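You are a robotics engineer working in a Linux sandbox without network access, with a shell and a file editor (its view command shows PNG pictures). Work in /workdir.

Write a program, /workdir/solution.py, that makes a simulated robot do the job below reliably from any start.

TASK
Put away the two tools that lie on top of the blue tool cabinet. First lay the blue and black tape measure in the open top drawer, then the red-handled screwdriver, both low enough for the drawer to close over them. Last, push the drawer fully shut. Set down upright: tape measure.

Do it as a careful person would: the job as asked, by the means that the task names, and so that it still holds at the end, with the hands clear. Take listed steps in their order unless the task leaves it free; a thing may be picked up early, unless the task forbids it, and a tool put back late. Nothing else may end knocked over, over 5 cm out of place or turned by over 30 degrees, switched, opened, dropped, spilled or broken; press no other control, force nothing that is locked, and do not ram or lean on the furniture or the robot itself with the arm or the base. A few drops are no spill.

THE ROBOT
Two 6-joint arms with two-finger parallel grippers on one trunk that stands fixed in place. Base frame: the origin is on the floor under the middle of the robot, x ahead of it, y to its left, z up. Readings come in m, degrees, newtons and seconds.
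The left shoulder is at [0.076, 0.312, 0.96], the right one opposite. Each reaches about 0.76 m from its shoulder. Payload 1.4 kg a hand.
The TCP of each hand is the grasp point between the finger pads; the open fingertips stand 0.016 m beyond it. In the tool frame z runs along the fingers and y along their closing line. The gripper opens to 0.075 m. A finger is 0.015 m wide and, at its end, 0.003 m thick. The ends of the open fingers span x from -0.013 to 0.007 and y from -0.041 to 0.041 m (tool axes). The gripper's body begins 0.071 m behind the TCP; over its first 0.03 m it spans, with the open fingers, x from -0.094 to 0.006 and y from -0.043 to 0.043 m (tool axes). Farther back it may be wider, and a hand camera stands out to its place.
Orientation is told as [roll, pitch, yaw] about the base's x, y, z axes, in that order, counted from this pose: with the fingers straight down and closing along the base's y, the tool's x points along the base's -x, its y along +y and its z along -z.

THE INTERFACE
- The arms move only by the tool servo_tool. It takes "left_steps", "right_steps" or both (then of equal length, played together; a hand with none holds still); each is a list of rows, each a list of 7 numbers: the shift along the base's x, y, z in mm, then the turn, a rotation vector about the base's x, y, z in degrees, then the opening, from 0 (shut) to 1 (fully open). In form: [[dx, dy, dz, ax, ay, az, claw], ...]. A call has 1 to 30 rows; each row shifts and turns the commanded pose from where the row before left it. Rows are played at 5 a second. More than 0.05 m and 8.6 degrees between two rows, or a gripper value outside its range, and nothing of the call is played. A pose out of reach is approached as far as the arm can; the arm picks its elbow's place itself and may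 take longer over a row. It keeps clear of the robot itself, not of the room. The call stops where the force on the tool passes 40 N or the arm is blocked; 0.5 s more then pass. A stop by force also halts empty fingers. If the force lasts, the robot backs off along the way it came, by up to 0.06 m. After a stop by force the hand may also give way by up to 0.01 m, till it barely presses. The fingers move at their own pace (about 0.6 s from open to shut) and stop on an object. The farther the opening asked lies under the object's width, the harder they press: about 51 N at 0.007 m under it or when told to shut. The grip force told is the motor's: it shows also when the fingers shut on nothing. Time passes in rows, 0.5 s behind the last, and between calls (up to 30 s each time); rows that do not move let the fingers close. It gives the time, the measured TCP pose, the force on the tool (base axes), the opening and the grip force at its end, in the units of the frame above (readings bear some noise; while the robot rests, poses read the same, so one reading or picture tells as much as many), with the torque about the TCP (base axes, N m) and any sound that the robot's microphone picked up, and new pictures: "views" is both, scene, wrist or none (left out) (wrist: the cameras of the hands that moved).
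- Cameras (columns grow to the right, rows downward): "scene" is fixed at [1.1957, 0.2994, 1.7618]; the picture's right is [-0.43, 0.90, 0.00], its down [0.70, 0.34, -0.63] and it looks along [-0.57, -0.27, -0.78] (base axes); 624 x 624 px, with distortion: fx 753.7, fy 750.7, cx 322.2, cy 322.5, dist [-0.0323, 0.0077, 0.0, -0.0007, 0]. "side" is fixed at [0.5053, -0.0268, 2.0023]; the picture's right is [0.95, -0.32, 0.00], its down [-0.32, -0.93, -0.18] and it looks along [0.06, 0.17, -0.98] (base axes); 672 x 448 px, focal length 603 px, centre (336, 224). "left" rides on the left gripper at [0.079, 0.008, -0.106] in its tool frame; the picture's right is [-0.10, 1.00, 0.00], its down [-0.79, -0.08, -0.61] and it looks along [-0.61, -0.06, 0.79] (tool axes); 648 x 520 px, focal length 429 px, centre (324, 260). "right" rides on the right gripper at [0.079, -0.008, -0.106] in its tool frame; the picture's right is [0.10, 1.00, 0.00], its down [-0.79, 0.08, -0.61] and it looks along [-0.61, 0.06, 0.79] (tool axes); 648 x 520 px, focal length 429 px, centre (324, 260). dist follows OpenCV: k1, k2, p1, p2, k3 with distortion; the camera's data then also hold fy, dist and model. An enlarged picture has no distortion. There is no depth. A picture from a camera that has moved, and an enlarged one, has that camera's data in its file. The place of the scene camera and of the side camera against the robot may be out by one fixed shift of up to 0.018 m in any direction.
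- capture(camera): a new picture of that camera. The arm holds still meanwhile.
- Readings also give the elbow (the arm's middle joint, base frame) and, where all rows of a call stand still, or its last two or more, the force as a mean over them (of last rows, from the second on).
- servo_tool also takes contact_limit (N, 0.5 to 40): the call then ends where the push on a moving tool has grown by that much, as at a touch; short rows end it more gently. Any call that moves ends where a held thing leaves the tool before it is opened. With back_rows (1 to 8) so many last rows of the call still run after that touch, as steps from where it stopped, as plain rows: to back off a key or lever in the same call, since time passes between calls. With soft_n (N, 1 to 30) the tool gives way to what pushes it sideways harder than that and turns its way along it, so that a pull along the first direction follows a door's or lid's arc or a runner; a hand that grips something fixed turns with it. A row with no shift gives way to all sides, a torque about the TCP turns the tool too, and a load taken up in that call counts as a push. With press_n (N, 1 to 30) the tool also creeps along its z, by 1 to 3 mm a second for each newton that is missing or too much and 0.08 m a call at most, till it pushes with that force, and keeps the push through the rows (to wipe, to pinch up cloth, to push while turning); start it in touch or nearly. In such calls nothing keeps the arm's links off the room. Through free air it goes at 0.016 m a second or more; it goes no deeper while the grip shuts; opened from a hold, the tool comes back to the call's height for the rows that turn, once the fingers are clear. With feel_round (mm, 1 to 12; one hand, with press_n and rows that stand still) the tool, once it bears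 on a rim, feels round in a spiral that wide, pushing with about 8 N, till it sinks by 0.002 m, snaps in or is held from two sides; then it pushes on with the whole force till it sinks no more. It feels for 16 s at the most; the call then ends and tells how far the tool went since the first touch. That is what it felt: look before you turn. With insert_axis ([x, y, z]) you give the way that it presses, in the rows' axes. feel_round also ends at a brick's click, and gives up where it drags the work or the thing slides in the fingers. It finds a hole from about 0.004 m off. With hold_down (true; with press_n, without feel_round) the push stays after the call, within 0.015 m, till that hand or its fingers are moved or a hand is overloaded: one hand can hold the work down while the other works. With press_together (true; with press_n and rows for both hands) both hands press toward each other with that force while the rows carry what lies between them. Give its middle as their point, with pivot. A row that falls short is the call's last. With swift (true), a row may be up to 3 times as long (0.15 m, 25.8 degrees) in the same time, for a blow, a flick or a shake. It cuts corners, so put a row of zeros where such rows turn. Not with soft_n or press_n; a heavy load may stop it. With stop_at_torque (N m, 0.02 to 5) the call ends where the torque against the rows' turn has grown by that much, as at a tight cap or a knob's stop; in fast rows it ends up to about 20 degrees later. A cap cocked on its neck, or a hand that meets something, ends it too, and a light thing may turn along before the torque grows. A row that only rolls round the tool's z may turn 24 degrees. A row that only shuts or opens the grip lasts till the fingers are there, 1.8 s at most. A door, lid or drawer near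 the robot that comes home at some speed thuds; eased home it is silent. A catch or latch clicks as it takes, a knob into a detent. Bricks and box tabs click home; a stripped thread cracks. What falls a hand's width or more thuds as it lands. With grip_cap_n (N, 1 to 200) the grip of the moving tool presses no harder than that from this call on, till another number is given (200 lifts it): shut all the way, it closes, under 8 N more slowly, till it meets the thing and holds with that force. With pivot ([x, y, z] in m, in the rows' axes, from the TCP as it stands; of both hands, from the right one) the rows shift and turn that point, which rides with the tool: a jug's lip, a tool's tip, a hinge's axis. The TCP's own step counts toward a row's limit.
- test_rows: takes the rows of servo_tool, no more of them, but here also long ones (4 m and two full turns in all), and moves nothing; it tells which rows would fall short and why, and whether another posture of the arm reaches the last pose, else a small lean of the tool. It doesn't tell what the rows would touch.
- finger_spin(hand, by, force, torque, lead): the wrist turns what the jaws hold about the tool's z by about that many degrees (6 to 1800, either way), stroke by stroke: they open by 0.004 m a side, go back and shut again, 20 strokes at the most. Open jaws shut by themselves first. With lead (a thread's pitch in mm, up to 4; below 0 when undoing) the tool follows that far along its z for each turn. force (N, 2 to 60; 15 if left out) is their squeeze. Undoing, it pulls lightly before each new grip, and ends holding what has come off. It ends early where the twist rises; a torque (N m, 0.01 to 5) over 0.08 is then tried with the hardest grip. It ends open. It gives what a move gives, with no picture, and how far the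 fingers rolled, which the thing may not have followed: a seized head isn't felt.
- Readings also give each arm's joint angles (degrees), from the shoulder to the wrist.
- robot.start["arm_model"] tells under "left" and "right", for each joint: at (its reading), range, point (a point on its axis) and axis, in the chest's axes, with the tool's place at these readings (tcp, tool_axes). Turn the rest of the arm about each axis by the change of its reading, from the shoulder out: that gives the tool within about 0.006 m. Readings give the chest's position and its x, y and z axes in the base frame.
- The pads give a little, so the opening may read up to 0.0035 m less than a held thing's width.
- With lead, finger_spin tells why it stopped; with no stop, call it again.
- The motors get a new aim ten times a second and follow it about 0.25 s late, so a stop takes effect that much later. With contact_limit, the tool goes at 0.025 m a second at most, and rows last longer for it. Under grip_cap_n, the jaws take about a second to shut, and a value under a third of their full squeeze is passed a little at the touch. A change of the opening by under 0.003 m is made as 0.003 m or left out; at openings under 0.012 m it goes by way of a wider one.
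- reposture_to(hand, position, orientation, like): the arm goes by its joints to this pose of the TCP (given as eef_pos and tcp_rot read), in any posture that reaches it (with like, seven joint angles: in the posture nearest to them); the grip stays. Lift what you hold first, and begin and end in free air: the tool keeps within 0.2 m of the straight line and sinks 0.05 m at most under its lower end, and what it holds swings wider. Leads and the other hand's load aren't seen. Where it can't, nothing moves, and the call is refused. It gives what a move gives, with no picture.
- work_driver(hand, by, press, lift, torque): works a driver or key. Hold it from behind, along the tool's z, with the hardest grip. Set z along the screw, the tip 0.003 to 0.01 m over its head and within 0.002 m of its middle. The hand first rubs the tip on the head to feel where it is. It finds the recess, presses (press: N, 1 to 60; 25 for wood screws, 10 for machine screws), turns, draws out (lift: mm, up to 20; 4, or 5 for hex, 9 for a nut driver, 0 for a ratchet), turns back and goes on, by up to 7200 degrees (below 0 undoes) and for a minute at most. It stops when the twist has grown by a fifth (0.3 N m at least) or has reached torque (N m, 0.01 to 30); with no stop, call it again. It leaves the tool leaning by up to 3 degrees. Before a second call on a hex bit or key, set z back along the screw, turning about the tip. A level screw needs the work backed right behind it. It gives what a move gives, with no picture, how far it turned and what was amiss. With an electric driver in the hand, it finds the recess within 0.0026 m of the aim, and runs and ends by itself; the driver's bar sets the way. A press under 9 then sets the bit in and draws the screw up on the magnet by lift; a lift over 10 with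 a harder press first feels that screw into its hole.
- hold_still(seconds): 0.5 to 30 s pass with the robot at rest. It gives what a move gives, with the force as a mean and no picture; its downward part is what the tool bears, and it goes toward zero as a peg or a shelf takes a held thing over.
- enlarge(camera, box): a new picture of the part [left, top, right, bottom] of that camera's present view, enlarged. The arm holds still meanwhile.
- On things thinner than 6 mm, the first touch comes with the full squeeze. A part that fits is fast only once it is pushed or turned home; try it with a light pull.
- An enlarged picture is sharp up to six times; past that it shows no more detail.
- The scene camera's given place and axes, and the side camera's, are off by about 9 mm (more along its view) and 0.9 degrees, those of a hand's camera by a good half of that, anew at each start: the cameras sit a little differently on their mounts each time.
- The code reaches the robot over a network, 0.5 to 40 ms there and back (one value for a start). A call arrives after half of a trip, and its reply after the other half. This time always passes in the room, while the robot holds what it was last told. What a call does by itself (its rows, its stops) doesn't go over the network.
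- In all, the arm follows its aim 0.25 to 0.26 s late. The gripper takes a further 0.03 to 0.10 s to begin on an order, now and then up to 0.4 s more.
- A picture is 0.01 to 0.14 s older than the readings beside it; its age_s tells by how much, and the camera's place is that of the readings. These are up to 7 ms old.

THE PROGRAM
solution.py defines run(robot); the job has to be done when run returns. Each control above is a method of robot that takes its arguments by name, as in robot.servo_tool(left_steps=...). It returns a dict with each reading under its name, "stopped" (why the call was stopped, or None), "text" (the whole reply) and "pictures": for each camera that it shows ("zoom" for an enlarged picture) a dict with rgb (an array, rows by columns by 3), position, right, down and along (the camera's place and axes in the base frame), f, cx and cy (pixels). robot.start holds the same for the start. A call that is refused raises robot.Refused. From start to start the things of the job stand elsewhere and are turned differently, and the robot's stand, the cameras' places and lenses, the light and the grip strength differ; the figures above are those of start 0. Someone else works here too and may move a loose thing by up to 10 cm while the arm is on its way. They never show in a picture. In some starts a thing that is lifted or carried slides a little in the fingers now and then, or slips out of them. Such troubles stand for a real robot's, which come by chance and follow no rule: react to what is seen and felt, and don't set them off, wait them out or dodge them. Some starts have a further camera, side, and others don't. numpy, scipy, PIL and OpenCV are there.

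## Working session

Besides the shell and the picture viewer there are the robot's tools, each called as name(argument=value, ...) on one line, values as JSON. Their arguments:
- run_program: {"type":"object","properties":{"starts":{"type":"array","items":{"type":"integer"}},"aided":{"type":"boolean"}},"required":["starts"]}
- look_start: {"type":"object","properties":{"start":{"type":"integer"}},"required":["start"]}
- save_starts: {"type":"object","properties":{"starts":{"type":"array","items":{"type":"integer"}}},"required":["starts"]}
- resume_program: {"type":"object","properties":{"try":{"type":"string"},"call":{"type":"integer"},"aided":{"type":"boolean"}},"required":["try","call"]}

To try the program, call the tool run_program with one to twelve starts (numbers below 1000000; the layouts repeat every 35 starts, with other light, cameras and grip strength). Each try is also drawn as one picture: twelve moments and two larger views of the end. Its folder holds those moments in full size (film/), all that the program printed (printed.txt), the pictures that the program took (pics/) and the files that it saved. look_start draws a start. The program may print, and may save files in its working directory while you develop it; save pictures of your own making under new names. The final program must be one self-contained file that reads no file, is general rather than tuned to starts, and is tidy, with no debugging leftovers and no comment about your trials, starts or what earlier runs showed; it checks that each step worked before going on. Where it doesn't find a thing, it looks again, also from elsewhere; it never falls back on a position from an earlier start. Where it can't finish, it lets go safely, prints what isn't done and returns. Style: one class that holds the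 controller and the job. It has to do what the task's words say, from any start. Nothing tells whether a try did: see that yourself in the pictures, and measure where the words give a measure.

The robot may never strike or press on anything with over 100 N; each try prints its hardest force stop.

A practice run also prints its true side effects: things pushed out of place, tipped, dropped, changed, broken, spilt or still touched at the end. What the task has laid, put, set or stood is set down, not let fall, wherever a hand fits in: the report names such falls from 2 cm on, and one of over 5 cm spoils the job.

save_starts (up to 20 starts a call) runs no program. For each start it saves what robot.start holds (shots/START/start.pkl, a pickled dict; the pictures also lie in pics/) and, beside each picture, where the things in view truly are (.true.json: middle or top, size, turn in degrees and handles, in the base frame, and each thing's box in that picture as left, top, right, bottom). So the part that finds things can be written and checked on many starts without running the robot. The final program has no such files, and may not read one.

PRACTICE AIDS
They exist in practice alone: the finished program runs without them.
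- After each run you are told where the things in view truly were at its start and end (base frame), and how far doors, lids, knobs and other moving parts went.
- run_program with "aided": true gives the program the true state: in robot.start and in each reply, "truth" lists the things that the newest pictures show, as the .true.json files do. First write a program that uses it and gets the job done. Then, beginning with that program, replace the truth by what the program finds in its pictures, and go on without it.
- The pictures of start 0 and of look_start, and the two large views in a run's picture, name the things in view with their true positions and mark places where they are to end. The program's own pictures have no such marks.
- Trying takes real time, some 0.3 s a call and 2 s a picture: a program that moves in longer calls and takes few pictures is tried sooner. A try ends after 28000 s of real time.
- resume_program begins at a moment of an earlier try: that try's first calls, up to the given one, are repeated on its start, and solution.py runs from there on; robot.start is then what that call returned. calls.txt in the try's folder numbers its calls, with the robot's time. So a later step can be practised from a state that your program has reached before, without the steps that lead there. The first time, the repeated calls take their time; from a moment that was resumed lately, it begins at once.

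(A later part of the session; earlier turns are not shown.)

```bash
cd /workdir && cat parts/p1_geometry.py
```

```text
"""Put the tape measure and the screwdriver away in the tool cabinet, then shut its drawer.

Lengths are in metres and angles in degrees; poses are 4 x 4 matrices. Things, cameras and plans
live in the cabinet's frame: its origin is on the floor under the middle of the cabinet's front,
x runs along the front and y into the cabinet.

A thing that lies too far away to be grasped is first drawn nearer with the ruler from the drawer,
and the ruler is laid back where it was.
"""
from contextlib import suppress

import cv2
import numpy as np
from scipy.optimize import least_squares
from scipy.sparse.csgraph import shortest_path
from scipy.spatial.transform import Rotation

# ---------------------------------------------------------------- poses

X, Y, Z = 0, 1, 2


def turn(axis, degrees):
    """Rotations about one axis, for any array of angles."""
    angle = np.radians(np.asarray(degrees, float))
    pose = np.tile(np.eye(4), angle.shape + (1, 1))
    i, j = (axis + 1) % 3, (axis + 2) % 3
    pose[..., i, i] = pose[..., j, j] = np.cos(angle)
    pose[..., j, i] = np.sin(angle)
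    pose[..., i, j] = -np.sin(angle)
    return pose


def shift(x, y, z):
    """Translations, for any arrays of coordinates."""
    offset = np.stack(np.broadcast_arrays(x, y, z), -1)
    pose = np.tile(np.eye(4), offset.shape[:-1] + (1, 1))
    pose[..., :3, 3] = offset
    return pose


def nudge(step):
    """Poses from six numbers each: a rotation vector in radians, then a translation."""
    step = np.asarray(step, float)
    pose = shift(step[..., 3], step[..., 4], step[..., 5])
    rotation = Rotation.from_rotvec(step[..., :3].reshape(-1, 3)).as_matrix()
    pose[..., :3, :3] = rotation.reshape(pose[..., :3, :3].shape)
    return pose


def difference(pose, start):
    """The rotation vector and the translation that lead from start to pose, in their parent's axes."""
    rotation = Rotation.from_matrix(pose[:3, :3] @ start[:3, :3].T).as_rotvec()
    return np.r_[rotation, pose[:3, 3] - start[:3, 3]]


def advance(start, step):
    """The inverse of difference: start, turned about its own origin and shifted."""
    pose = nudge(step)
    pose[..., :3, :3] = pose[..., :3, :3] @ start[:3, :3]
    pose[..., :3, 3] += start[:3, 3]
    return pose


def inverse(pose):
    return np.linalg.inv(pose)


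def carry(pose, points):
    """The points (n, 3), taken along by each of the poses."""
    return np.asarray(points, float) @ np.swapaxes(pose[..., :3, :3], -1, -2) + pose[..., None, :3, 3]


def flat(place, height=0.0):
    """Poses from places (x, y, heading) on a level surface."""
    place = np.asarray(place, float)
    return shift(place[..., 0], place[..., 1], height) @ turn(Z, place[..., 2])


def place_of(pose):
    heading = np.degrees(np.arctan2(pose[..., 1, 0], pose[..., 0, 0]))
    return np.stack([pose[..., 0, 3], pose[..., 1, 3], heading], -1)


def wrap(degrees, period=360):
    return (degrees + period / 2) % period - period / 2


def grid(*axes):
    """Every combination of the axes' values, as one flat array per axis."""
    return [values.ravel() for values in np.meshgrid(*axes, indexing='ij')]


def beads(start, end, count):
    """Spheres (x, y, z, radius) evenly spaced from one to another."""
    return np.linspace(start, end, count)


# ---------------------------------------------------------------- the arms

HANDS = ('left', 'right')
MIRROR = {'left': -1, 'right': 1}
YAW_AXIS = {'left': np.array([0.06, 0.3, 0.96]), 'right': np.array([0.06, -0.3, 0.96])}
SHOULDER, UPPER_ARM, FOREARM, WRIST, CRANK = 0.02, 0.264, 0.2523, 0.074, 13.76
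TOOL = np.array([0.044, 0.0, 0.1663])
JOINT_LOW = np.array([-140, -80, 2, -88, 10, -118.0])
JOINT_HIGH = np.array([140, 110, 160, 89, 170, 118.0])
FRICTION = np.array([0.22, 0.5, 0.47, 0.33, 0.27, 0.32])  # by how much each joint trails its command
DOWN = turn(Y, 180)
OPEN = 0.075
FINGERTIP = np.array([0.002, 0.0, 0.016])


def links(hand, joints):
    """The poses of the upper arm, forearm, wrist and tool in the base frame."""
    q, mirror = np.moveaxis(np.asarray(joints, float), -1, 0), MIRROR[hand]
    upper = shift(*YAW_AXIS[hand]) @ turn(Z, mirror * q[0]) @ shift(SHOULDER, 0, 0) @ turn(Y, q[1])
    fore = upper @ shift(0, 0, UPPER_ARM) @ turn(Y, q[2] - CRANK)
    wrist = fore @ shift(0, 0, FOREARM) @ turn(Y, q[3] + CRANK) @ shift(0, 0, WRIST)
    tool = wrist @ turn(X, mirror * (q[4] - 90)) @ turn(Z, mirror * q[5]) @ shift(*TOOL)
    return upper, fore, wrist, tool


def joints_for(hand, tool, offset=0.0):
    """Joint angles for tool poses in the base frame, and their margin to the limits and to full stretch."""
    mirror = MIRROR[hand]
    wrist = carry(tool, [-TOOL])[..., 0, :] - YAW_AXIS[hand]
    azimuth = np.degrees(np.arctan2(wrist[..., 1], wrist[..., 0]))
    local = turn(Z, -azimuth) @ tool
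    pitch = np.degrees(np.arctan2(local[..., 0, 2], local[..., 2, 2])) % 360
    local = turn(Y, -pitch) @ local
    yaw = np.degrees(np.arctan2(-local[..., 1, 2], local[..., 2, 2]))
    roll = np.degrees(np.arctan2(-local[..., 0, 1], local[..., 0, 0]))
    out = np.hypot(wrist[..., 0], wrist[..., 1]) - SHOULDER - WRIST * np.sin(np.radians(pitch))
    up = wrist[..., 2] - WRIST * np.cos(np.radians(pitch))
    cosine = (out ** 2 + up ** 2 - UPPER_ARM ** 2 - FOREARM ** 2) / (2 * UPPER_ARM * FOREARM)
    bend = np.arccos(np.clip(cosine, -1, 1))
    lag = np.arctan2(FOREARM * np.sin(bend), UPPER_ARM + FOREARM * np.cos(bend))
    shoulder, elbow = np.degrees(np.arctan2(out, up) - lag), np.degrees(bend) + CRANK
    joints = np.stack([mirror * azimuth, shoulder, elbow, pitch - shoulder - elbow,
                       90 + mirror * yaw, mirror * roll], -1)
    stretch = np.where(cosine < 1, (np.degrees(bend) - 10) / 2, -5 - 100 * (cosine - 1))
    limits = np.minimum(joints - offset - JOINT_LOW, JOINT_HIGH - joints + offset).min(-1)
    return joints, np.minimum(limits, stretch)


def gripper_parts(hand, gap):
    """Spheres in the tool's frame: one finger, the other, the body, the motors and the camera."""
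    finger = np.vstack([beads((0.001, 0.0015, 0.014, 0.002), (-0.002, 0.004, -0.012, 0.005), 4),
                        beads((-0.003, 0.007, -0.026, 0.007), (-0.008, 0.012, -0.058, 0.012), 3),
                        beads((-0.008, 0.0015, 0.014, 0.002), (-0.055, 0.008, -0.042, 0.008), 5),
                        beads((-0.04, 0.012, -0.058, 0.012), (-0.09, 0.008, -0.062, 0.012), 3)])
    finger[:, 1] += gap / 2
    body = np.vstack([beads((-0.008, y, -0.079, 0.015), (-0.08, y, -0.079, 0.015), 4) for y in (-0.029, 0, 0.029)])
    motors = beads((-0.044, 0, -0.105, 0.031), (-0.044, 0, -0.165, 0.032), 3)
    side = -0.008 * MIRROR[hand]
    camera = np.vstack([beads((-0.005, 0, -0.121, 0.006), (0.065, side, -0.121, 0.006), 6),
                        [(0.0865, side, -0.119, 0.018)]])
    return [finger, finger * [1, -1, 1, 1], body, motors, camera]


TRUNK = np.array([[(-0.15, -0.40, 0.80), (0.135, 0.40, 0.89)], [(-0.12, -0.06, 0.80), (0.06, 0.06, 2.0)],
                  [(0.02, 0.26, 0.89), (0.10, 0.34, 0.98)], [(0.02, -0.34, 0.89), (0.10, -0.26, 0.98)]])
LINK_BOXES = [[[(-0.04, -0.04, 0), (0.04, 0.04, 0.3)]], [[(-0.085, -0.04, -0.04), (0.04, 0.04, 0.29)]],
              [[(-0.1, -0.04, -0.08), (0.04, 0.04, 0.04)]], [[(-0.105, -0.062, -0.19), (0.105, 0.062, 0.017)]]]
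ARM_PARTS = [beads((0, 0, 0.14, 0.04), (0, 0, UPPER_ARM, 0.042), 3),
             beads((-0.05, 0, 0.05, 0.038), (0, 0, FOREARM, 0.038), 6),
             np.array([(-0.062, 0, 0, 0.039), (-0.02, 0, -0.04, 0.036)])]


def moved_spheres(pose, spheres):
    centres = carry(pose, spheres[:, :3])
    return np.concatenate([centres, np.broadcast_to(spheres[:, 3:], centres.shape[:-1] + (1,))], -1)


def arm_parts(hand, joints, gap, base):
    """The spheres of the gripper's and the arm's parts; base is the robot's pose in the wanted frame."""
    *arm, tool = links(hand, joints)
    return ([moved_spheres(base @ tool, part) for part in gripper_parts(hand, gap)]
            + [moved_spheres(base @ link, part) for link, part in zip(arm, ARM_PARTS)])


def gaps(spheres, obstacles):
    """The distance from each sphere to the nearest obstacle, each a pose with its boxes (n, 2, 3)."""
    listed = spheres.reshape(-1, 4)
    nearest = np.full(len(listed), 9.0, np.float32)
    for pose, boxes in obstacles:
        centres = carry(inverse(pose), listed[:, :3]).T.astype(np.float32, order='C')
        for low, high in np.asarray(boxes, np.float32)[..., None]:
            beyond = np.maximum(low - centres, centres - high)
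            outside = np.sqrt((np.maximum(beyond, 0) ** 2).sum(0))
            nearest = np.minimum(nearest, outside + np.minimum(beyond.max(0), 0))
    return (nearest - listed[:, 3]).reshape(spheres.shape[:-1])


# ---------------------------------------------------------------- the cabinet

TOP, RIM, FLOOR = 0.96, 0.967, 0.852
HALF_WIDTH, DEPTH, RIM_WIDTH = 0.34, 0.46, 0.009
DRAWER_HALF_WIDTH, DRAWER_INSIDE, DRAWER_TRAVEL = 0.3, 0.018, 0.375
PULL_FRONT, PULL_HEIGHT = -0.037, 0.912
OTHER, BLUE, MIXED = 0, 1, 2


def cabinet_boxes(opening):
    """The cabinet as boxes (n, 2, 3), with the drawer drawn out that far, and how each box looks."""
    a, t, d, s = HALF_WIDTH, RIM_WIDTH, DRAWER_HALF_WIDTH, opening
    below = TOP - 1e-4
    parts = [((-a, 0, 0.95), (a, t, RIM), BLUE),
             ((-a, DEPTH - t, 0.95), (a, DEPTH, RIM), BLUE),
             ((-a, 0, 0.9285), (a, DEPTH, below), BLUE),
             ((-a, DEPTH - t, 0.2), (a, DEPTH, below), BLUE),
             ((t - a, t, 0.955), (a - t, DEPTH - t, TOP), OTHER),
             ((-0.3145, 0.0017 - s, 0.845), (0.3145, 0.016 - s, 0.925), BLUE),
             ((-0.292, PULL_FRONT - s, 0.902), (0.292, 0.0017 - s, 0.923), OTHER),
             ((-d, 0.016 - s, 0.846), (d, 0.422 - s, FLOOR), OTHER),
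             ((-d, 0.0159 - s, 0.846), (d, DRAWER_INSIDE - s, 0.908), OTHER),
             ((-d, 0.03, 0.84), (d, DEPTH - t, 0.9285), OTHER),
             ((-0.317, PULL_FRONT, 0.2), (0.317, 0.03, 0.84), MIXED)]
    for side in (-1, 1):
        parts += [((side * a, 0, 0.95), (side * (a - t), DEPTH, RIM), BLUE),
                  ((side * a, 0, 0.2), (side * 0.317, DEPTH, below), BLUE),
                  ((side * d, 0.016 - s, 0.846), (side * 0.303, 0.422 - s, 0.908), OTHER),
                  ((side * 0.303, 0.016 - s, 0.846), (side * 0.316, 0.422 - s, 0.89), MIXED)]
    return np.sort([part[:2] for part in parts], axis=1), np.array([part[2] for part in parts])


def room_boxes(opening):
    """What the arms have to keep clear of: first the surfaces that things lie on, then the rest and the wall."""
    boxes, _ = cabinet_boxes(opening)
    body = [(-HALF_WIDTH, 0, 0), (HALF_WIDTH, DEPTH, TOP - 0.025)]
    wall = [(-2, DEPTH + 0.02, 0), (2, 1, 2)]
    return boxes[[2, 7]], np.vstack([boxes[[0, 1, 5, 6, 10, 11, 13, 14, 15, 17, 18]], [body, wall]])
```

```bash
cd /workdir && cat parts/p5_job.py
```

```text
# ---------------------------------------------------------------- the job

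class Setback(Exception):
    """A step has not worked; the job looks again and goes on from what it then sees."""


class Job:
    """The controller of the arms and cameras, and the job that is done with them."""

    def __init__(self, robot):
        self.robot, self.state = robot, robot.start
        self.random = np.random.default_rng(0)
        self.hand = HANDS[0]                                   # the hand that is at work
        self.base = {}                                         # the robot's pose, as each arm has it
        self.offset = {hand: np.zeros(6) for hand in HANDS}    # true joint angles less those read
        self.mount = {hand: np.eye(4) for hand in HANDS}       # true pose of the hand's camera in its given one
        self.lead = {hand: np.zeros(6) for hand in HANDS}      # how far the command runs ahead for friction
        self.command = {hand: links(hand, self.read_joints(hand))[3] for hand in HANDS}
        self.claw = {hand: 1.0 for hand in HANDS}
        self.calibrated = set()
        self.cameras = {}                                      # true poses of the fixed cameras
        self.opening = None                                    # how far the drawer stands out
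        self.things = {}                                       # poses of the things that lie about
        self.fallen = {}                                       # where things slipped out that still lie as they fell
        self.held, self.in_hand = None, None                   # what the hand holds, and its pose in the tool
        self.taken_from = None                                 # where that lay
        self.ruler_home, self.borrowed = np.eye(4), False      # where the ruler belongs, and whether it is away
        self.firm = False                                      # whether it lies deep enough in the fingers for raking
        self.leeway = 0.009                                    # the least room that a plan may leave
        self.raked = {TAPE: 0, SCREWDRIVER: 0}                 # how many strokes each thing has had
        self.stroke = STROKE_LOW                               # the stroke that was planned last

    # ------------------------------------------------------------ where the arm is and may go

    def read_joints(self, hand):
        return np.delete(np.array(self.state[f'{hand}_joint angles'], float), 2)

    def joints(self, hand=None):
        hand = hand or self.hand
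        return self.read_joints(hand) + self.offset[hand]

    def tool(self):
        return self.base[self.hand] @ links(self.hand, self.joints())[3]

    def gap(self, hand=None):
        return self.state[f'{hand or self.hand}_finger_gap']

    def solve(self, poses):
        return joints_for(self.hand, inverse(self.base[self.hand]) @ poses, self.offset[self.hand])

    def obstacles(self, without=(), opening=None):
        """The cabinet, the trunk, the other arm and the things, but for those named."""
        other = HANDS[self.hand == HANDS[0]]
        return ([(np.eye(4), boxes) for boxes in room_boxes(self.opening if opening is None else opening)]
                + [(self.base[self.hand], TRUNK)]
                + [(self.base[other] @ link, boxes) for link, boxes in zip(links(other, self.joints(other)), LINK_BOXES)]
                + [(pose, BOXES[name]) for name, pose in self.things.items() if name not in without])

    def clearance(self, joints, obstacles, gap=None, load=None, grounded=False):
        """How far the arm in each posture keeps from the obstacles, with a load of spheres in the tool's frame.

        Grounded fingers and loads may come close to the first obstacle, the surfaces that things lie on."""
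        base = self.base[self.hand]
        parts = arm_parts(self.hand, joints, self.gap() if gap is None else gap, base)
        if load is None and self.held:
            load = moved_spheres(self.in_hand, CARRIED[self.held])
        low = parts[:2] + ([] if load is None else [moved_spheres(base @ links(self.hand, joints)[3], load)])
        return np.minimum(gaps(np.concatenate(low, -2), obstacles[grounded:]).min(-1),
                          gaps(np.concatenate(parts[2:], -2), obstacles).min(-1))

    def merit(self, paths, obstacles, gap, load=None):
        """Rates each path of tool poses by its room to the joints' limits and to obstacles; -inf if it has too little."""
        joints, margin = self.solve(paths)
        margin, room = margin.min(-1), np.zeros(len(paths))
        possible = np.flatnonzero(margin > 3)
        for batch in np.array_split(possible, len(possible) // 200 + 1):
            room[batch] = self.clearance(joints[batch], obstacles, gap, load, True).min(-1, initial=1)
        return np.where(room > self.leeway, np.minimum(margin, 12) / 12 + np.minimum(room, 0.025) / 0.0125, -np.inf)

    def postures(self, count, margin):
        """Random postures over the cabinet and its drawer that keep that far from everything."""
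        axis = carry(inverse(self.base[self.hand]), [(0, 0, TOP)])[0] - YAW_AXIS[self.hand]
        facing = MIRROR[self.hand] * np.degrees(np.arctan2(axis[1], axis[0]))
        joints = self.random.uniform((facing - 40, -20, 30, -50, 35, -100), (facing + 40, 55, 130, 82, 145, 100),
                                     (count, 6))
        tools = self.base[self.hand] @ links(self.hand, joints)[3]
        joints = joints[(tools[:, 2, 3] > TOP) & (tools[:, 2, 3] < 1.25) & (tools[:, 2, 2] < 0.3)]
        return joints[self.clearance(joints, self.obstacles()) > margin]

    def route(self, goal, margin):
        """The corners of a free path in joint space from where the arm is to the goal."""
        obstacles, ends = self.obstacles(), np.array([self.joints(), goal])
        room = self.clearance(ends, obstacles) - 0.003

        def free(one, other):
            path = np.linspace(one, other, int(np.abs(other - one).max() / 1.5) + 2)
            from_ends = np.abs(path[:, None] - ends).max(2)
            return (self.clearance(path, obstacles) > np.minimum((room + 0.0005 * from_ends).min(1), margin)).all()

        if free(*ends):
            return ends
        between = ends[0] + self.random.uniform(0, 1, (500, 1)) * (ends[1] - ends[0])
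        between = between + self.random.normal(size=(500, 6)) * self.random.uniform(3, 18, (500, 1))
        between = between[self.solve(self.base[self.hand] @ links(self.hand, between)[3])[1] > 3]
        nodes = np.vstack([ends, between[self.clearance(between, obstacles) > margin][:120], self.postures(150, margin)])
        lengths, proven = np.linalg.norm(nodes[:, None] - nodes, axis=2) + 10, set()
        for _ in range(400):
            before, order = shortest_path(lengths, indices=1, return_predecessors=True)[1], [0]
            while before[order[-1]] >= 0:
                order.append(before[order[-1]])
            if len(order) == 1:
                break
            for edge in zip(order, order[1:]):
                if edge not in proven and not free(*nodes[list(edge)]):
                    lengths[edge] = lengths[edge[::-1]] = np.inf
                    break
                proven.add(edge)
            else:
                return nodes[order]
        raise Setback('there is no free way for the arm')

    # ------------------------------------------------------------ moving

    def play(self, path, steer=True, **options):
        """Moves the arm through the postures, one a row; tells whether a touch has stopped it.

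        In free air it steers: how far the arm then falls short is made up for in later moves."""
        hand, last, rows, aims = self.hand, self.joints(), [], []
        for joints in path:
            self.lead[hand] = np.clip(self.lead[hand] + 3 * (joints - last), -FRICTION, FRICTION)
            last, aim = joints, links(hand, joints - self.offset[hand] + self.lead[hand])[3]
            step = difference(aim, self.command[hand])
            count = int(max(np.linalg.norm(step[:3]) / 0.14, np.linalg.norm(step[3:]) / 0.047)) + 1
            rows += [(np.r_[1000 * step[3:], np.degrees(step[:3])] / count).tolist() + [self.claw[hand]]] * count
            self.command[hand] = aim
        for first in range(0, len(rows), 30):
            self.state = self.robot.servo_tool(**{f'{hand}_steps': rows[first:first + 30]}, **options)
            short = any('out of reach' in key for key in self.state)
            LOG('  play', len(rows), options or '', 'tcp', self.tool()[:3, 3].round(4), 'err', (1000 * difference(self.tool(), self.base[hand] @ links(hand, last)[3])[3:]).round(1), 'F', self.state[f'{hand}_force'], 'gap', self.gap(), EXTRA(self.state))
            if self.state['stopped'] or short:
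                self.lead[hand] = np.zeros(6)
                self.command[hand] = links(hand, self.read_joints(hand))[3]
                self.check_grip()
                if 'contact_limit' not in options or short:
                    raise Setback(f"the arm has not got through: {self.state['stopped'] or 'out of reach'}")
                return True
        if steer:
            trailing = difference(links(hand, self.read_joints(hand) + self.lead[hand])[3], self.command[hand])
            self.command[hand] = advance(self.command[hand], 0.7 * trailing)
        self.check_grip()
        return False

    def check_grip(self):
        if self.held and self.gap() < 0.02:
            name, self.held = self.held, None
            self.fallen[name] = self.tool() @ self.in_hand
            raise Setback(f'the {name} has slipped out of the fingers')

    def travel(self, goal, margin=0.025):
        """Goes round whatever is in the way to a tool pose, or to a posture."""
        goal = self.solve(goal)[0] if np.ndim(goal) == 2 else goal
        self.play(paced(self.hand, self.route(goal, margin), 0.025 if self.held else 0.035))

    def glide(self, pose, pace=0.015, **options):
        """Goes to the tool pose in a straight line; tells whether a touch has stopped it."""
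        start = self.tool()
        step = difference(pose, start)
        count = int(max(np.linalg.norm(step[3:]), 0.25 * np.linalg.norm(step[:3])) / pace) + 1
        joints, margin = self.solve(advance(start, np.arange(1, count + 1)[:, None] / count * step))
        if margin[-1] < -3:
            raise Setback('a pose is out of reach')
        return self.play(joints, **options)

    def settle(self, pose, pace=0.015, tolerance=0.003):
        """Goes to the tool pose in a straight line, and makes up for what the soft joints fall short."""
        for _ in range(4):
            self.glide(pose, pace)
            miss = difference(pose, self.tool())
            if np.linalg.norm(miss[3:]) < tolerance and np.linalg.norm(miss[:3]) < 0.02:
                break

    def touch_down(self, pose, depth):
        """Sinks to the pose and at most that far on, till the hand no longer follows; gives its height above the pose."""
        above = self.tool()[2, 3] - pose[2, 3]
        for height in np.arange(above - 0.006, -depth, -0.005):
            self.play(self.solve(raised(pose, [height]))[0], steer=False)
            above = self.tool()[2, 3] - pose[2, 3]
            LOG('  sink', round(height, 4), round(above - height, 4))
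            if above - height > 0.008:
                break
        LOG('touch', round(above, 4), 'lag', round(above - height, 4), (1000 * difference(self.tool(), pose)[3:5]).round(1))
        return above

    def set_fingers(self, gap):
        self.claw[self.hand] = min(gap / OPEN, 1.0)
        self.state = self.robot.servo_tool(**{f'{self.hand}_steps': [[0.0] * 6 + [self.claw[self.hand]]] * 3})
        LOG('  fingers', gap, self.gap(), self.state[f'{self.hand}_finger_force'], EXTRA(self.state))

    # ------------------------------------------------------------ looking

    def picture(self, camera):
        """A new view from that camera, with the arms marked in it."""
        reply = self.robot.capture(camera=camera)
        LOGSTATE(self, reply)
        view = view_of(reply['pictures'][camera])
        if camera in HANDS:
            view['joints'] = self.read_joints(camera)
            view['in_tool'] = inverse(links(camera, view['joints'])[3]) @ view['given']
            view['pose'] = self.tool() @ view['in_tool']
            cover(view, arm_parts(camera, self.joints(), self.gap(), self.base[camera])[:3], 0.007)
            view['pose'] = view['pose'] @ self.mount[camera]
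        elif camera in self.cameras:
            view['pose'] = self.cameras[camera]
        for hand in set(HANDS) - {camera}:
            cover(view, arm_parts(hand, self.joints(hand), self.gap(hand), self.base.get(hand, np.eye(4))), 0.008)
        return view

    def outline(self, view):
        return cabinet_outline(view, self.opening)

    def look(self):
        """New views from the fixed cameras and the working hand's, ready to find things in."""
        LOGLOOK(self)
        views = [self.picture(camera) for camera in (*self.cameras, self.hand)]
        edges_only = self.without(views[-1], [self.held] if self.held else [])
        register(edges_only, self.outline, (4, 2), edges_only['pose'], (0.2, 0.2, 0.2, 0.002, 0.002, 0.002))
        LOG('look', round(edges_only['share'], 2), edges_only['count'], (difference(edges_only['pose'], views[-1]['pose']) * np.repeat([57.3, 1000], 3)).round(1))
        if edges_only['share'] > 0.6:
            views[-1]['pose'] = edges_only['pose']
        for view in views:
            prepare(view, self.opening)
        return views

    def without(self, view, names):
        """The view, with the named things marked as hiding what is behind them."""
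        view = dict(view, hidden=view['hidden'].copy())
        poses = dict(self.things, **({self.held: self.tool() @ self.in_hand} if self.held else {}))
        cover(view, [moved_spheres(poses[name], BODY[name]) for name in names if name in poses], 0.007)
        return view

    def find_cabinet(self):
        """Finds the cabinet, and with it the true poses of the fixed cameras."""
        names = [camera for camera in self.robot.start['pictures'] if camera not in HANDS]
        for attempt in range(4):
            views, fits = [self.picture(camera) for camera in names], []
            for guess in np.concatenate([cabinet_guesses(view, (4 + 2 * attempt) // len(views)) for view in views]):
                fits.append((*fit_cabinet(views, guess, self.random), [dict(view) for view in views]))
            agreement, self.opening, views = max(fits, key=lambda fit: fit[0])
            LOG('cabinet', round(agreement), self.opening, [round(view['share'], 2) for view in views])
            good = {name: view for name, view in zip(names, views) if view['share'] > 0.7 and view['count'] > 80}
            if good:
                break
            self.step_aside()
        else:
            raise Setback('the cabinet cannot be found')
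        middle = shift(0, 0, TOP)
        places = np.array([place_of(view['given'] @ inverse(view['pose']) @ middle) for view in good.values()])
        places[:, 2] = places[0, 2] + wrap(places[:, 2] - places[0, 2])
        self.base = {hand: inverse(flat(places.mean(0))) for hand in HANDS}
        self.cameras = {name: view['pose'] for name, view in good.items()}

    def step_aside(self):
        """Raises both hands a little and draws them in, out of the fixed cameras' way."""
        for self.hand in HANDS:
            joints = self.joints()
            tool = links(self.hand, joints)[3]
            high = joints_for(self.hand, shift(0, 0, max(1.02 - tool[2, 3], 0)) @ tool)[0]
            self.play(paced(self.hand, [joints, high, np.r_[high[0], max(high[1] - 12, -30), high[2:]]], 0.02))

    def rise(self):
        """Lifts the hand straight up, above the cabinet's top."""
        tool = self.tool()
        poses = raised(tool, np.arange(0, 1.03 - tool[2, 3], 0.005))
        poses = poses[self.solve(poses)[1] > 1]
        if len(poses):
            self.glide(poses[-1], 0.02)

    def vantages(self, points):
        """Postures that keep well clear of everything, and which of the points the hand's camera has in view from each."""
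        view = self.without(self.picture(self.hand), [self.held] if self.held else [])
        joints = self.postures(5000, 0.03 if self.hand in self.calibrated else 0.055)
        cameras = self.base[self.hand] @ links(self.hand, joints)[3] @ view['in_tool'] @ self.mount[self.hand]
        return joints, cameras, in_picture(view, points, cameras)

    def calibrate(self):
        """Looks at the cabinet from several postures, to learn where the hand and its camera truly are."""
        a = HALF_WIDTH
        along, y = grid(np.linspace(-a, a, 14), (0, DEPTH, -self.opening))
        x, across_top = grid((-a, a), np.linspace(0, DEPTH, 12))
        points = np.c_[np.r_[along, x], np.r_[y, across_top], np.r_[np.where(y < 0, 0.925, RIM), np.full(len(x), RIM)]]
        joints, cameras, seen = self.vantages(points)
        worth = np.sqrt(seen[:, :len(y)].sum(1) * seen[:, len(y):].sum(1)) * np.clip(cameras[:, 2, 3] - TOP, 0, 0.18)
        novelty, views = np.full(len(joints), 60.0), []
        for _ in range(14):
            choice = joints[(worth * novelty ** 0.7).argmax()]
            novelty = np.minimum(novelty, np.linalg.norm((joints - choice) * (1.2, 1, 0.7, 0.7, 1, 0.5), axis=1))
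            self.travel(choice, 0.045)
            view = self.picture(self.hand)
            align(view, self.outline, view['pose'], self.tool()[:3, 3], (2.2, 2.2, 2.2, 0.012, 0.012, 0.008), self.random)
            register(view, self.outline, (5, 3), view['pose'], (1, 1, 1, 0.008, 0.008, 0.008))
            LOG('calib', choice.round(), round(view['share'], 2), view['count'])
            views += [view] if view['share'] > 0.7 and view['count'] > 70 else []
            if len(views) >= 7 and self.adjust(views):
                self.calibrated.add(self.hand)
                return
        raise Setback("the hand's camera does not make out the cabinet")

    def adjust(self, views):
        """Fits the robot's pose, the joints' offsets, the camera's mount and the opening to the hand's views."""
        hand, base, opening, middle = self.hand, self.base[self.hand], self.opening, shift(0, 0, TOP)
        scale = np.r_[np.radians((0.5, 0.5, 1)), 0.02, 0.02, 0.004, (0.4, 1, 1, 2, 1.5, 3),
                      np.radians((0.4, 0.4, 0.4)), 0.004, 0.004, 0.007, 0.005]
        read, in_tool = (np.array([view[key] for view in views]) for key in ('joints', 'in_tool'))

        def model(numbers):
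            values = numbers * scale
            return middle @ nudge(values[:6]) @ inverse(middle) @ base, values[6:12], nudge(values[12:18]), values[18]

        def cameras(numbers):
            robot, offset, mount, _ = model(numbers)
            return robot @ links(hand, read + offset)[3] @ in_tool @ mount

        def errors(numbers, width):
            misses = []
            for view, camera in zip(views, cameras(numbers)):
                points, *found = view['edges']
                drawn_out = np.outer(points[:, 1] < -0.05, (0, model(numbers)[3], 0))
                misses.append(edge_errors(view, (points - drawn_out, *found), camera))
            return np.r_[0.3 * softened(np.concatenate(misses), width), numbers]

        numbers = np.zeros(len(scale))
        for width, reach in ((20, 0), (5, 0), (1.5, 6), (1.2, 4), (1.2, 3)):
            numbers = least_squares(errors, numbers, max_nfev=12, args=(width,)).x
            for view, camera in zip(views, cameras(numbers)):
                if reach:
                    view['pose'] = camera
                    match_edges(view, self.outline, reach)
        shares = [view['share'] for view in views]
        LOG('adjust', np.round(shares, 2), (numbers * scale * np.r_[[57.3] * 3, [1000] * 3, [1] * 6, [57.3] * 3, [1000] * 4]).round(1))
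        if np.median(shares) < 0.6:
            return False
        self.base[hand], self.offset[hand], self.mount[hand], further = model(numbers)
        self.opening = opening + further
        return True
```

```bash
cd /workdir && sed -n 1,250p parts/p6_job.py
```

```text
    # ------------------------------------------------------------ finding things

    def axis(self):
        return complex(*carry(self.base[self.hand], [YAW_AXIS[self.hand]])[0, :2])

    def spot(self, views, name):
        """Looks for the thing in the views, on the top and in the drawer, and notes its pose; tells whether it is seen."""
        views = [self.without(view, {TAPE, RULER, self.held} - {name}) for view in views]
        known = self.things.get(name)
        pose, score, possible = search(views, name, known, known is not None or name in self.fallen, self.opening, self.random)
        seen = score > max(LEAST[name][0], LEAST[name][1] * possible)
        LOG('spot', name, seen, round(score), round(score / (possible + 1), 2), pose is not None and np.r_[place_of(pose), attitude_of(name, pose)].round(3), TRUTH(self, name, pose))
        if seen and name == RULER:
            outward = np.r_[pose[:2, 3] - (self.axis().real, self.axis().imag), 0]
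            before = self.fallen.get(RULER, known)
            pose = pose @ turn(Z, 180 * (pose[:3, 0] @ (outward if before is None else before[:3, 0]) < 0))
        if seen:
            self.things[name] = pose
        return seen

    def inspect(self, views):
        """Finds how the held thing sits in the fingers, in which it may slide and pivot."""
        views = [self.without(view, {TAPE}) for view in views]
        tool, scale = self.tool(), np.r_[np.radians((1, 6, 1)), 0.009, 0.002, 0.009]
        possible = evidence(views, self.held, (tool @ self.in_hand)[None])[1][0]

        def rate(steps):
            prior = np.log1p(steps ** 2).sum(1) + 0.3 * (steps[:, [0, 2, 4]] ** 2).sum(1)
            return evidence(views, self.held, tool @ nudge(steps * scale) @ self.in_hand)[0] - 0.012 * possible * prior

        starts = self.random.normal(size=(800, 6)) * (1, 2, 1, 1, 1, 1) * np.linspace(0, 1.5, 800)[:, None]
        best = climb(rate, starts, np.full(6, 0.4), self.random)
        LOG('inspect', round(possible), (rate(np.array([0 * best, best])) / (possible + 1)).round(2), (best * scale * np.repeat([57.3, 1000], 3)).round(1), TRUTH(self, self.held, tool @ nudge(best * scale) @ self.in_hand))
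        if rate(best[None])[0] > max(LEAST[self.held][0], 0.15 * possible):
            self.in_hand = nudge(best * scale) @ self.in_hand

    def survey(self, *needed):
        """Looks at where everything is; while a needed thing is not seen, looks again from elsewhere."""
        for attempt in range(6):
            views = self.look()
            self.check_grip()
            if self.held in (RULER, SCREWDRIVER):
                self.inspect(views)
            seen = {name for name in (RULER, TAPE, SCREWDRIVER, PENCIL) if name != self.held and self.spot(views, name)}
            missing = [name for name in needed if name not in seen]
            if not missing:
                return
            self.look_elsewhere(missing[0] if attempt < 2 else None)
        raise Setback(f'the {missing[0]} is nowhere to be seen')

    def look_elsewhere(self, name):
        """Moves the hand's camera to a new view of where the thing was last seen, or else of the top or the drawer."""
        pose = self.things.get(name, self.fallen.get(name))
        if pose is not None:
            points = carry(pose, BODY[name][:, :3])
        else:
            level = self.random.choice((TOP, FLOOR))
            points = np.c_[self.random.uniform(*surface_bounds(level, self.opening), (40, 2)), np.full(40, level)]
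        joints, cameras, seen = self.vantages(points)
        height = np.clip(cameras[:, 2, 3] - points[0, 2], 0, 0.2)
        novelty = np.minimum(np.abs(joints - self.joints()).max(1), 25)
        self.travel(joints[(seen.mean(1) * height * novelty * self.random.uniform(0.8, 1, len(joints))).argmax()])

    # ------------------------------------------------------------ planning

    def staying(self, starts):
        """A bonus, up to one, for plans that start where the hand already is."""
        return np.clip(1.5 - apart(starts, self.tool()) / 0.04, 0, 1)

    def grasps(self, name):
        """The grips that the arm can take on the thing: their ways in, the thing's poses in the tool, and ratings."""
        pose, (before, after, cost) = self.things[name], grips(name)
        tools, obstacles = pose @ before, self.obstacles([name])
        if name == RULER:
            paths = raised(tools, (0.08, 0, 0.04, max(TOP + 0.05 - pose[2, 3], 0.06)))
            x, y, z = carry(tools, [FINGERTIP])[:, 0].T
            cost = np.where(z > np.where((np.abs(x) < HALF_WIDTH) & (y > 0), TOP, FLOOR) - 0.005, cost, np.inf)
        else:
            paths = np.concatenate([backed(tools, (APPROACH, 0, APPROACH / 2)), raised(tools, [0.03])], 1)
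            obstacles.append((pose, BOXES[name]))
        rating = self.merit(paths, obstacles, SPAN[name], NO_LOAD) - cost
        possible = np.isfinite(rating)
        return paths[possible, :2], inverse(after[possible]), rating[possible]

    def berths(self, name, in_hand):
        """The poses in the drawer at which the arm can set the thing down, best first, and their ratings.

        The tape measure needs bare floor to stand on; the screwdriver may lie across the ruler if it must."""
        bounds = surface_bounds(FLOOR, self.opening) - [(0, 0), (0, 0.008)]
        places = grid(*(np.arange(low + 0.03, high - 0.03, 0.015) for low, high in bounds.T), np.arange(0, 360, 10))
        poses = flat(np.transpose(places), FLOOR + HALF[name][2])
        poses = poses[self.solve(raised(poses @ inverse(in_hand), (0, HOVER)))[1].min(1) > 3]
        spheres, ignored = moved_spheres(poses, BODY[name]), [name] + [RULER] * (name == SCREWDRIVER)
        room = {other: gaps(spheres, [(pose, BOXES[other])]).min(-1) for other, pose in self.things.items()}
        free = np.min([room_within(spheres, bounds)] + [room[other] for other in room if other not in ignored], 0)
        chosen = np.flatnonzero(free > 0.011)
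        chosen = chosen[::len(chosen) // 1500 + 1]
        tools, load = poses[chosen] @ inverse(in_hand), moved_spheres(in_hand, BODY[name])
        rating = self.merit(raised(tools, np.linspace(0, HOVER, 4)), self.obstacles(ignored), RELEASE, load)
        if RULER in room:
            rating += 200 * np.clip(room[RULER][chosen], 0, 0.004)
        order = np.argsort(-rating)[:np.isfinite(rating).sum()]
        return poses[chosen[order]], rating[order]

    def room_left(self, poses):
        """For each berth of the tape measure, how well the arm can then take the ruler and lay down the screwdriver."""
        later = []
        if RULER in self.things:
            paths, in_hand, rating = self.grasps(RULER)
            later.append((RULER, paths[:, 1], in_hand, rating))
        for end in (0, 180):
            in_hand = inverse(shift(-0.046, 0, 0) @ leaning(end, 45))
            berths, rating = (values[:300:4] for values in self.berths(SCREWDRIVER, in_hand))
            later.append((SCREWDRIVER, berths @ inverse(in_hand), in_hand, rating))
        total = np.zeros(len(poses))
        for name, tools, in_hand, rating in later:
            parts = arm_parts(self.hand, self.solve(tools)[0], RELEASE, self.base[self.hand])
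            spheres = np.concatenate(parts[:5] + [moved_spheres(tools @ in_hand, BODY[name])], -2)
            room = np.array([gaps(spheres, [(pose, BOXES[TAPE])]).min(-1) for pose in poses])
            total += (rating + 80 * np.minimum(room, 0.03) - 4 * (room < 0.012)).max(1, initial=-1)
        return total

    def placing(self, poses):
        """Tool poses that put what is held at these poses, or just above them where the fingertips would lie lower."""
        tools = poses @ inverse(self.in_hand)
        level = poses[..., 2, 3] - np.abs(poses[..., 2, :3]) @ HALF[self.held]
        tools[..., 2, 3] = np.maximum(tools[..., 2, 3], level + fingertip_drop(tools, self.gap()))
        return tools

    def plan_grasp(self, name):
        paths, in_hand, rating = self.grasps(name)
        if not len(paths):
            raise Setback(f'the {name} cannot be grasped where it lies')
        best = (rating + 0.6 * self.staying(paths[:, 0])).argmax()
        return paths[best, 0], paths[best, 1], in_hand[best]

    def plan_berth(self):
        poses, rating = self.berths(self.held, self.in_hand)
        if not len(poses):
            raise Setback(f'there is no room for the {self.held} in the drawer')
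        starts = shift(0, 0, HOVER) @ poses @ inverse(self.in_hand)
        rating = rating + 0.6 * self.staying(starts)
        if self.held == TAPE:
            rating += self.room_left(poses)
        return starts[rating.argmax()], poses[rating.argmax()]

    def plan_return(self):
        """Plans to lay what is held where it was taken from; the ruler, where it belongs."""
        home = self.ruler_home if self.held == RULER else self.taken_from
        x, y, heading = grid(*[np.linspace(-1, 1, 7)] * 3)
        poses = home @ flat(np.c_[0.021 * x, 0.021 * y, 9 * heading])
        paths = raised(self.placing(poses), np.linspace(0, TOP + 0.055 - home[2, 3], 5))
        rating = self.merit(paths, self.obstacles(), RELEASE, moved_spheres(self.in_hand, BODY[self.held])) - 1.5 * (x ** 2 + y ** 2 + heading ** 2)
        if not np.isfinite(rating.max()):
            raise Setback(f'the {self.held} cannot be laid back')
        return paths[rating.argmax(), -1], poses[rating.argmax()]

    def plan_seat(self):
        """Plans to lay the ruler on the top with its near end out over the rim, where the fingers can take it deeper."""
        along, inward, slant, overhang = grid(np.arange(0.04, 0.97, 0.03), (0, 90, 180), np.arange(-50, 51, 10), (0.055, 0.075))
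        x = np.where(inward == 90, 2 * along - 1, np.sign(inward - 90)) * HALF_WIDTH
        heading = np.radians(inward + slant)
        middle = x + 1j * (inward != 90) * along * DEPTH + (HALF[RULER][0] - overhang) * np.exp(1j * heading)
        poses = lying(RULER, np.c_[middle.real, middle.imag, inward + slant, np.tile(SEATED, (len(x), 1))])
        spheres, obstacles = moved_spheres(poses, BODY[RULER]), self.obstacles()
        room = gaps(spheres, [(pose, BOXES[name]) for name, pose in self.things.items()]).min(-1)
        far_half = room_within(spheres[:, BODY[RULER][:, 0] > 0], surface_bounds(TOP, 0))
        paths = raised(self.placing(poses), (0.07, 0.035, 0))
        rating = (self.merit(paths, obstacles, SPAN[RULER], NO_LOAD) + 0.6 * self.staying(paths[:, 0])
                  + self.merit(raised(poses @ grips(RULER)[0][0], (0, 0.08)), obstacles, SPAN[RULER], NO_LOAD)
                  + 30 * np.minimum(room, 0.05) - (slant / 45) ** 2 - 10 * overhang)
        rating[np.minimum(room, far_half) < 0.015] = -np.inf
        if not np.isfinite(rating.max()):
            raise Setback('there is no place to lay the ruler across the rim')
        return paths[rating.argmax(), 0], poses[rating.argmax()]

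    def goals(self, name):
        """Random places on the mat at which the thing would be easy to grasp, the nearest first."""
        spots = self.axis() + self.random.uniform(0.3, 0.7, 300000) * np.exp(2j * np.pi * self.random.random(300000))
        spots = spots[(np.abs(spots.real) < HALF_WIDTH - 0.04) & (np.abs(spots.imag - DEPTH / 2) < DEPTH / 2 - 0.04)]
        poses = flat(np.c_[spots.real, spots.imag, self.random.uniform(0, 360, len(spots))], TOP + HALF[name][2])
        poses = poses[room_within(moved_spheres(poses, BODY[name]), surface_bounds(TOP, 0)) > 0.035]
        tools, _, cost = grips(name)
        poses = self.random.choice(poses, 40000)
        paths = backed(poses @ self.random.choice(tools[cost < 0.9], len(poses)), (0, APPROACH))
        near = np.flatnonzero(self.solve(paths)[1].min(1) > 6)
        centres, facings = on_mat(name, poses[near[:3000]])
        easy = self.merit(paths[near[:3000]], self.obstacles([name]), SPAN[name], NO_LOAD) > 2.2
        if not easy.any():
            raise Setback(f'there is no place from which the {name} could be grasped')
        return centres[easy][:800], facings[easy][:800]

    def plan_stroke(self, name, goals):
        """Plans the stroke of the ruler that brings the thing nearest to a grasp."""
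        centre, facing = on_mat(name, self.things[name])
        axis, obstacles, above = self.axis(), self.obstacles([name]), shift(0, 0, 2 * HALF[name][2] + 0.015)
        others = [(pose, BOXES[other]) for other, pose in self.things.items()
                  if other != name and (other != SCREWDRIVER or self.raked[TAPE] < 3)]

        def tool_poses(numbers, steps):
            return strokes(name, centre, facing, axis, numbers, steps)[1] @ inverse(self.in_hand)

        def rate(numbers):
            tools = tool_poses(numbers, 4)
            paths = np.concatenate([tools, above @ tools[:, [0, -1]]], 1)
            rating = 0.01 * (self.merit(paths, obstacles, self.gap(), NO_LOAD) + self.staying(paths[:, -2])
                             + np.minimum(numbers[:, 6], 12) / 6)
            fits = np.flatnonzero(np.isfinite(rating))
            room = np.minimum(self.clearance(self.solve(tools[fits, 0])[0], [(self.things[name], BOXES[name])], load=NO_LOAD),
                              gaps(moved_spheres(tools[fits] @ self.in_hand, BODY[RULER]), others).min((1, 2), initial=1))
            rating[fits] -= stroke_cost(name, centre, facing, axis, numbers[fits], goals, others) + 9 * (room < 0.02)
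            return rating

        starts = self.random.uniform(STROKE_LOW, STROKE_HIGH, (30000, len(STROKE_LOW)))
        starts = np.vstack([self.stroke, starts[self.solve(tool_poses(starts, 2))[1].min(1) > 3][:1500]])
        self.stroke = climb(rate, starts, (STROKE_HIGH - STROKE_LOW) * (0.04, 0.1, 0.15, 0.15, 0.15, 0.2, 0.2), self.random)
        self.stroke = np.clip(self.stroke, STROKE_LOW, STROKE_HIGH)
        if rate(self.stroke[None])[0] < -9:
            raise Setback(f'the ruler does not reach the {name}')
        tools = tool_poses(self.stroke[None], int(self.stroke[3] / 0.005) + 2)[0]
        LOG('stroke', self.stroke.round(3), rate(self.stroke[None]).round(3), PREDICT(self, name))
        return above @ tools[0], tools

    def plan_drag(self):
        """Plans how one fingertip presses on the fallen ruler and draws it nearer."""
        spot, swing, tilt, roll, veer, length = grid(np.linspace(-0.11, 0.1, 8), (-15, 0, 15), np.arange(28, 69, 5),
                                                     (-90, 90), np.arange(-60, 61, 20), (0.03, 0.06, 0.1))
        points = carry(self.things[RULER], np.outer(spot, (1, 0, 0)))
        level = np.where(points[:, 2] > TOP, TOP, FLOOR)
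        borne = supported(np.c_[points, level], self.opening) & (points[:, 2] < level + 0.025)
        outward = np.angle(points[:, 0] + 1j * points[:, 1] - self.axis(), deg=True)
        tools = shift(*points.T) @ leaning(outward + swing, tilt) @ turn(Z, roll)
        tools = tools @ shift(0.0035, np.sign(tools[:, 2, 1]) * (OPEN / 2 + 0.003), -FINGERTIP[Z])
        ways = -length[:, None] * np.exp(1j * np.radians(outward + veer))[:, None] * (0, 0, 1 / 3, 2 / 3, 1, 1)
        paths = (shift(ways.real, ways.imag, np.array((0.045, 0, 0, 0, 0, 0.045))) @ tools[:, None])[borne]
        rating = 30 * length * np.cos(np.radians(veer)) - 8 * spot + self.random.uniform(0, 0.3, len(spot))
        rating = rating[borne] + self.merit(paths, self.obstacles([RULER]), OPEN) + self.staying(paths[:, 0])
        if not np.isfinite(rating.max(initial=-np.inf)):
            raise Setback('the ruler has fallen out of reach')
        LOG('drag', [round(float(v[borne][rating.argmax()]), 2) for v in (spot, swing, tilt, roll, veer, length)])
        return paths[rating.argmax()][[0, 1, -2]]

    def plan_push(self):
        """Plans how the shut fingers push the drawer's pull home: tool poses at its start and end, and a rating."""
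        x, swing, first_tilt, last_tilt = grid(np.arange(-0.26, 0.27, 0.04), np.arange(-60, 61, 15), *[np.arange(0, 61, 10)] * 2)
        rating, ends = -np.abs(first_tilt - last_tilt) / 60 - np.abs(x), []
        for opening, tilt in ((self.opening, first_tilt), (0, last_tilt)):
            heading = np.degrees(np.angle(x + 1j * (PULL_FRONT - opening) - self.axis())) + swing
            tool = leaning(heading, tilt)
```

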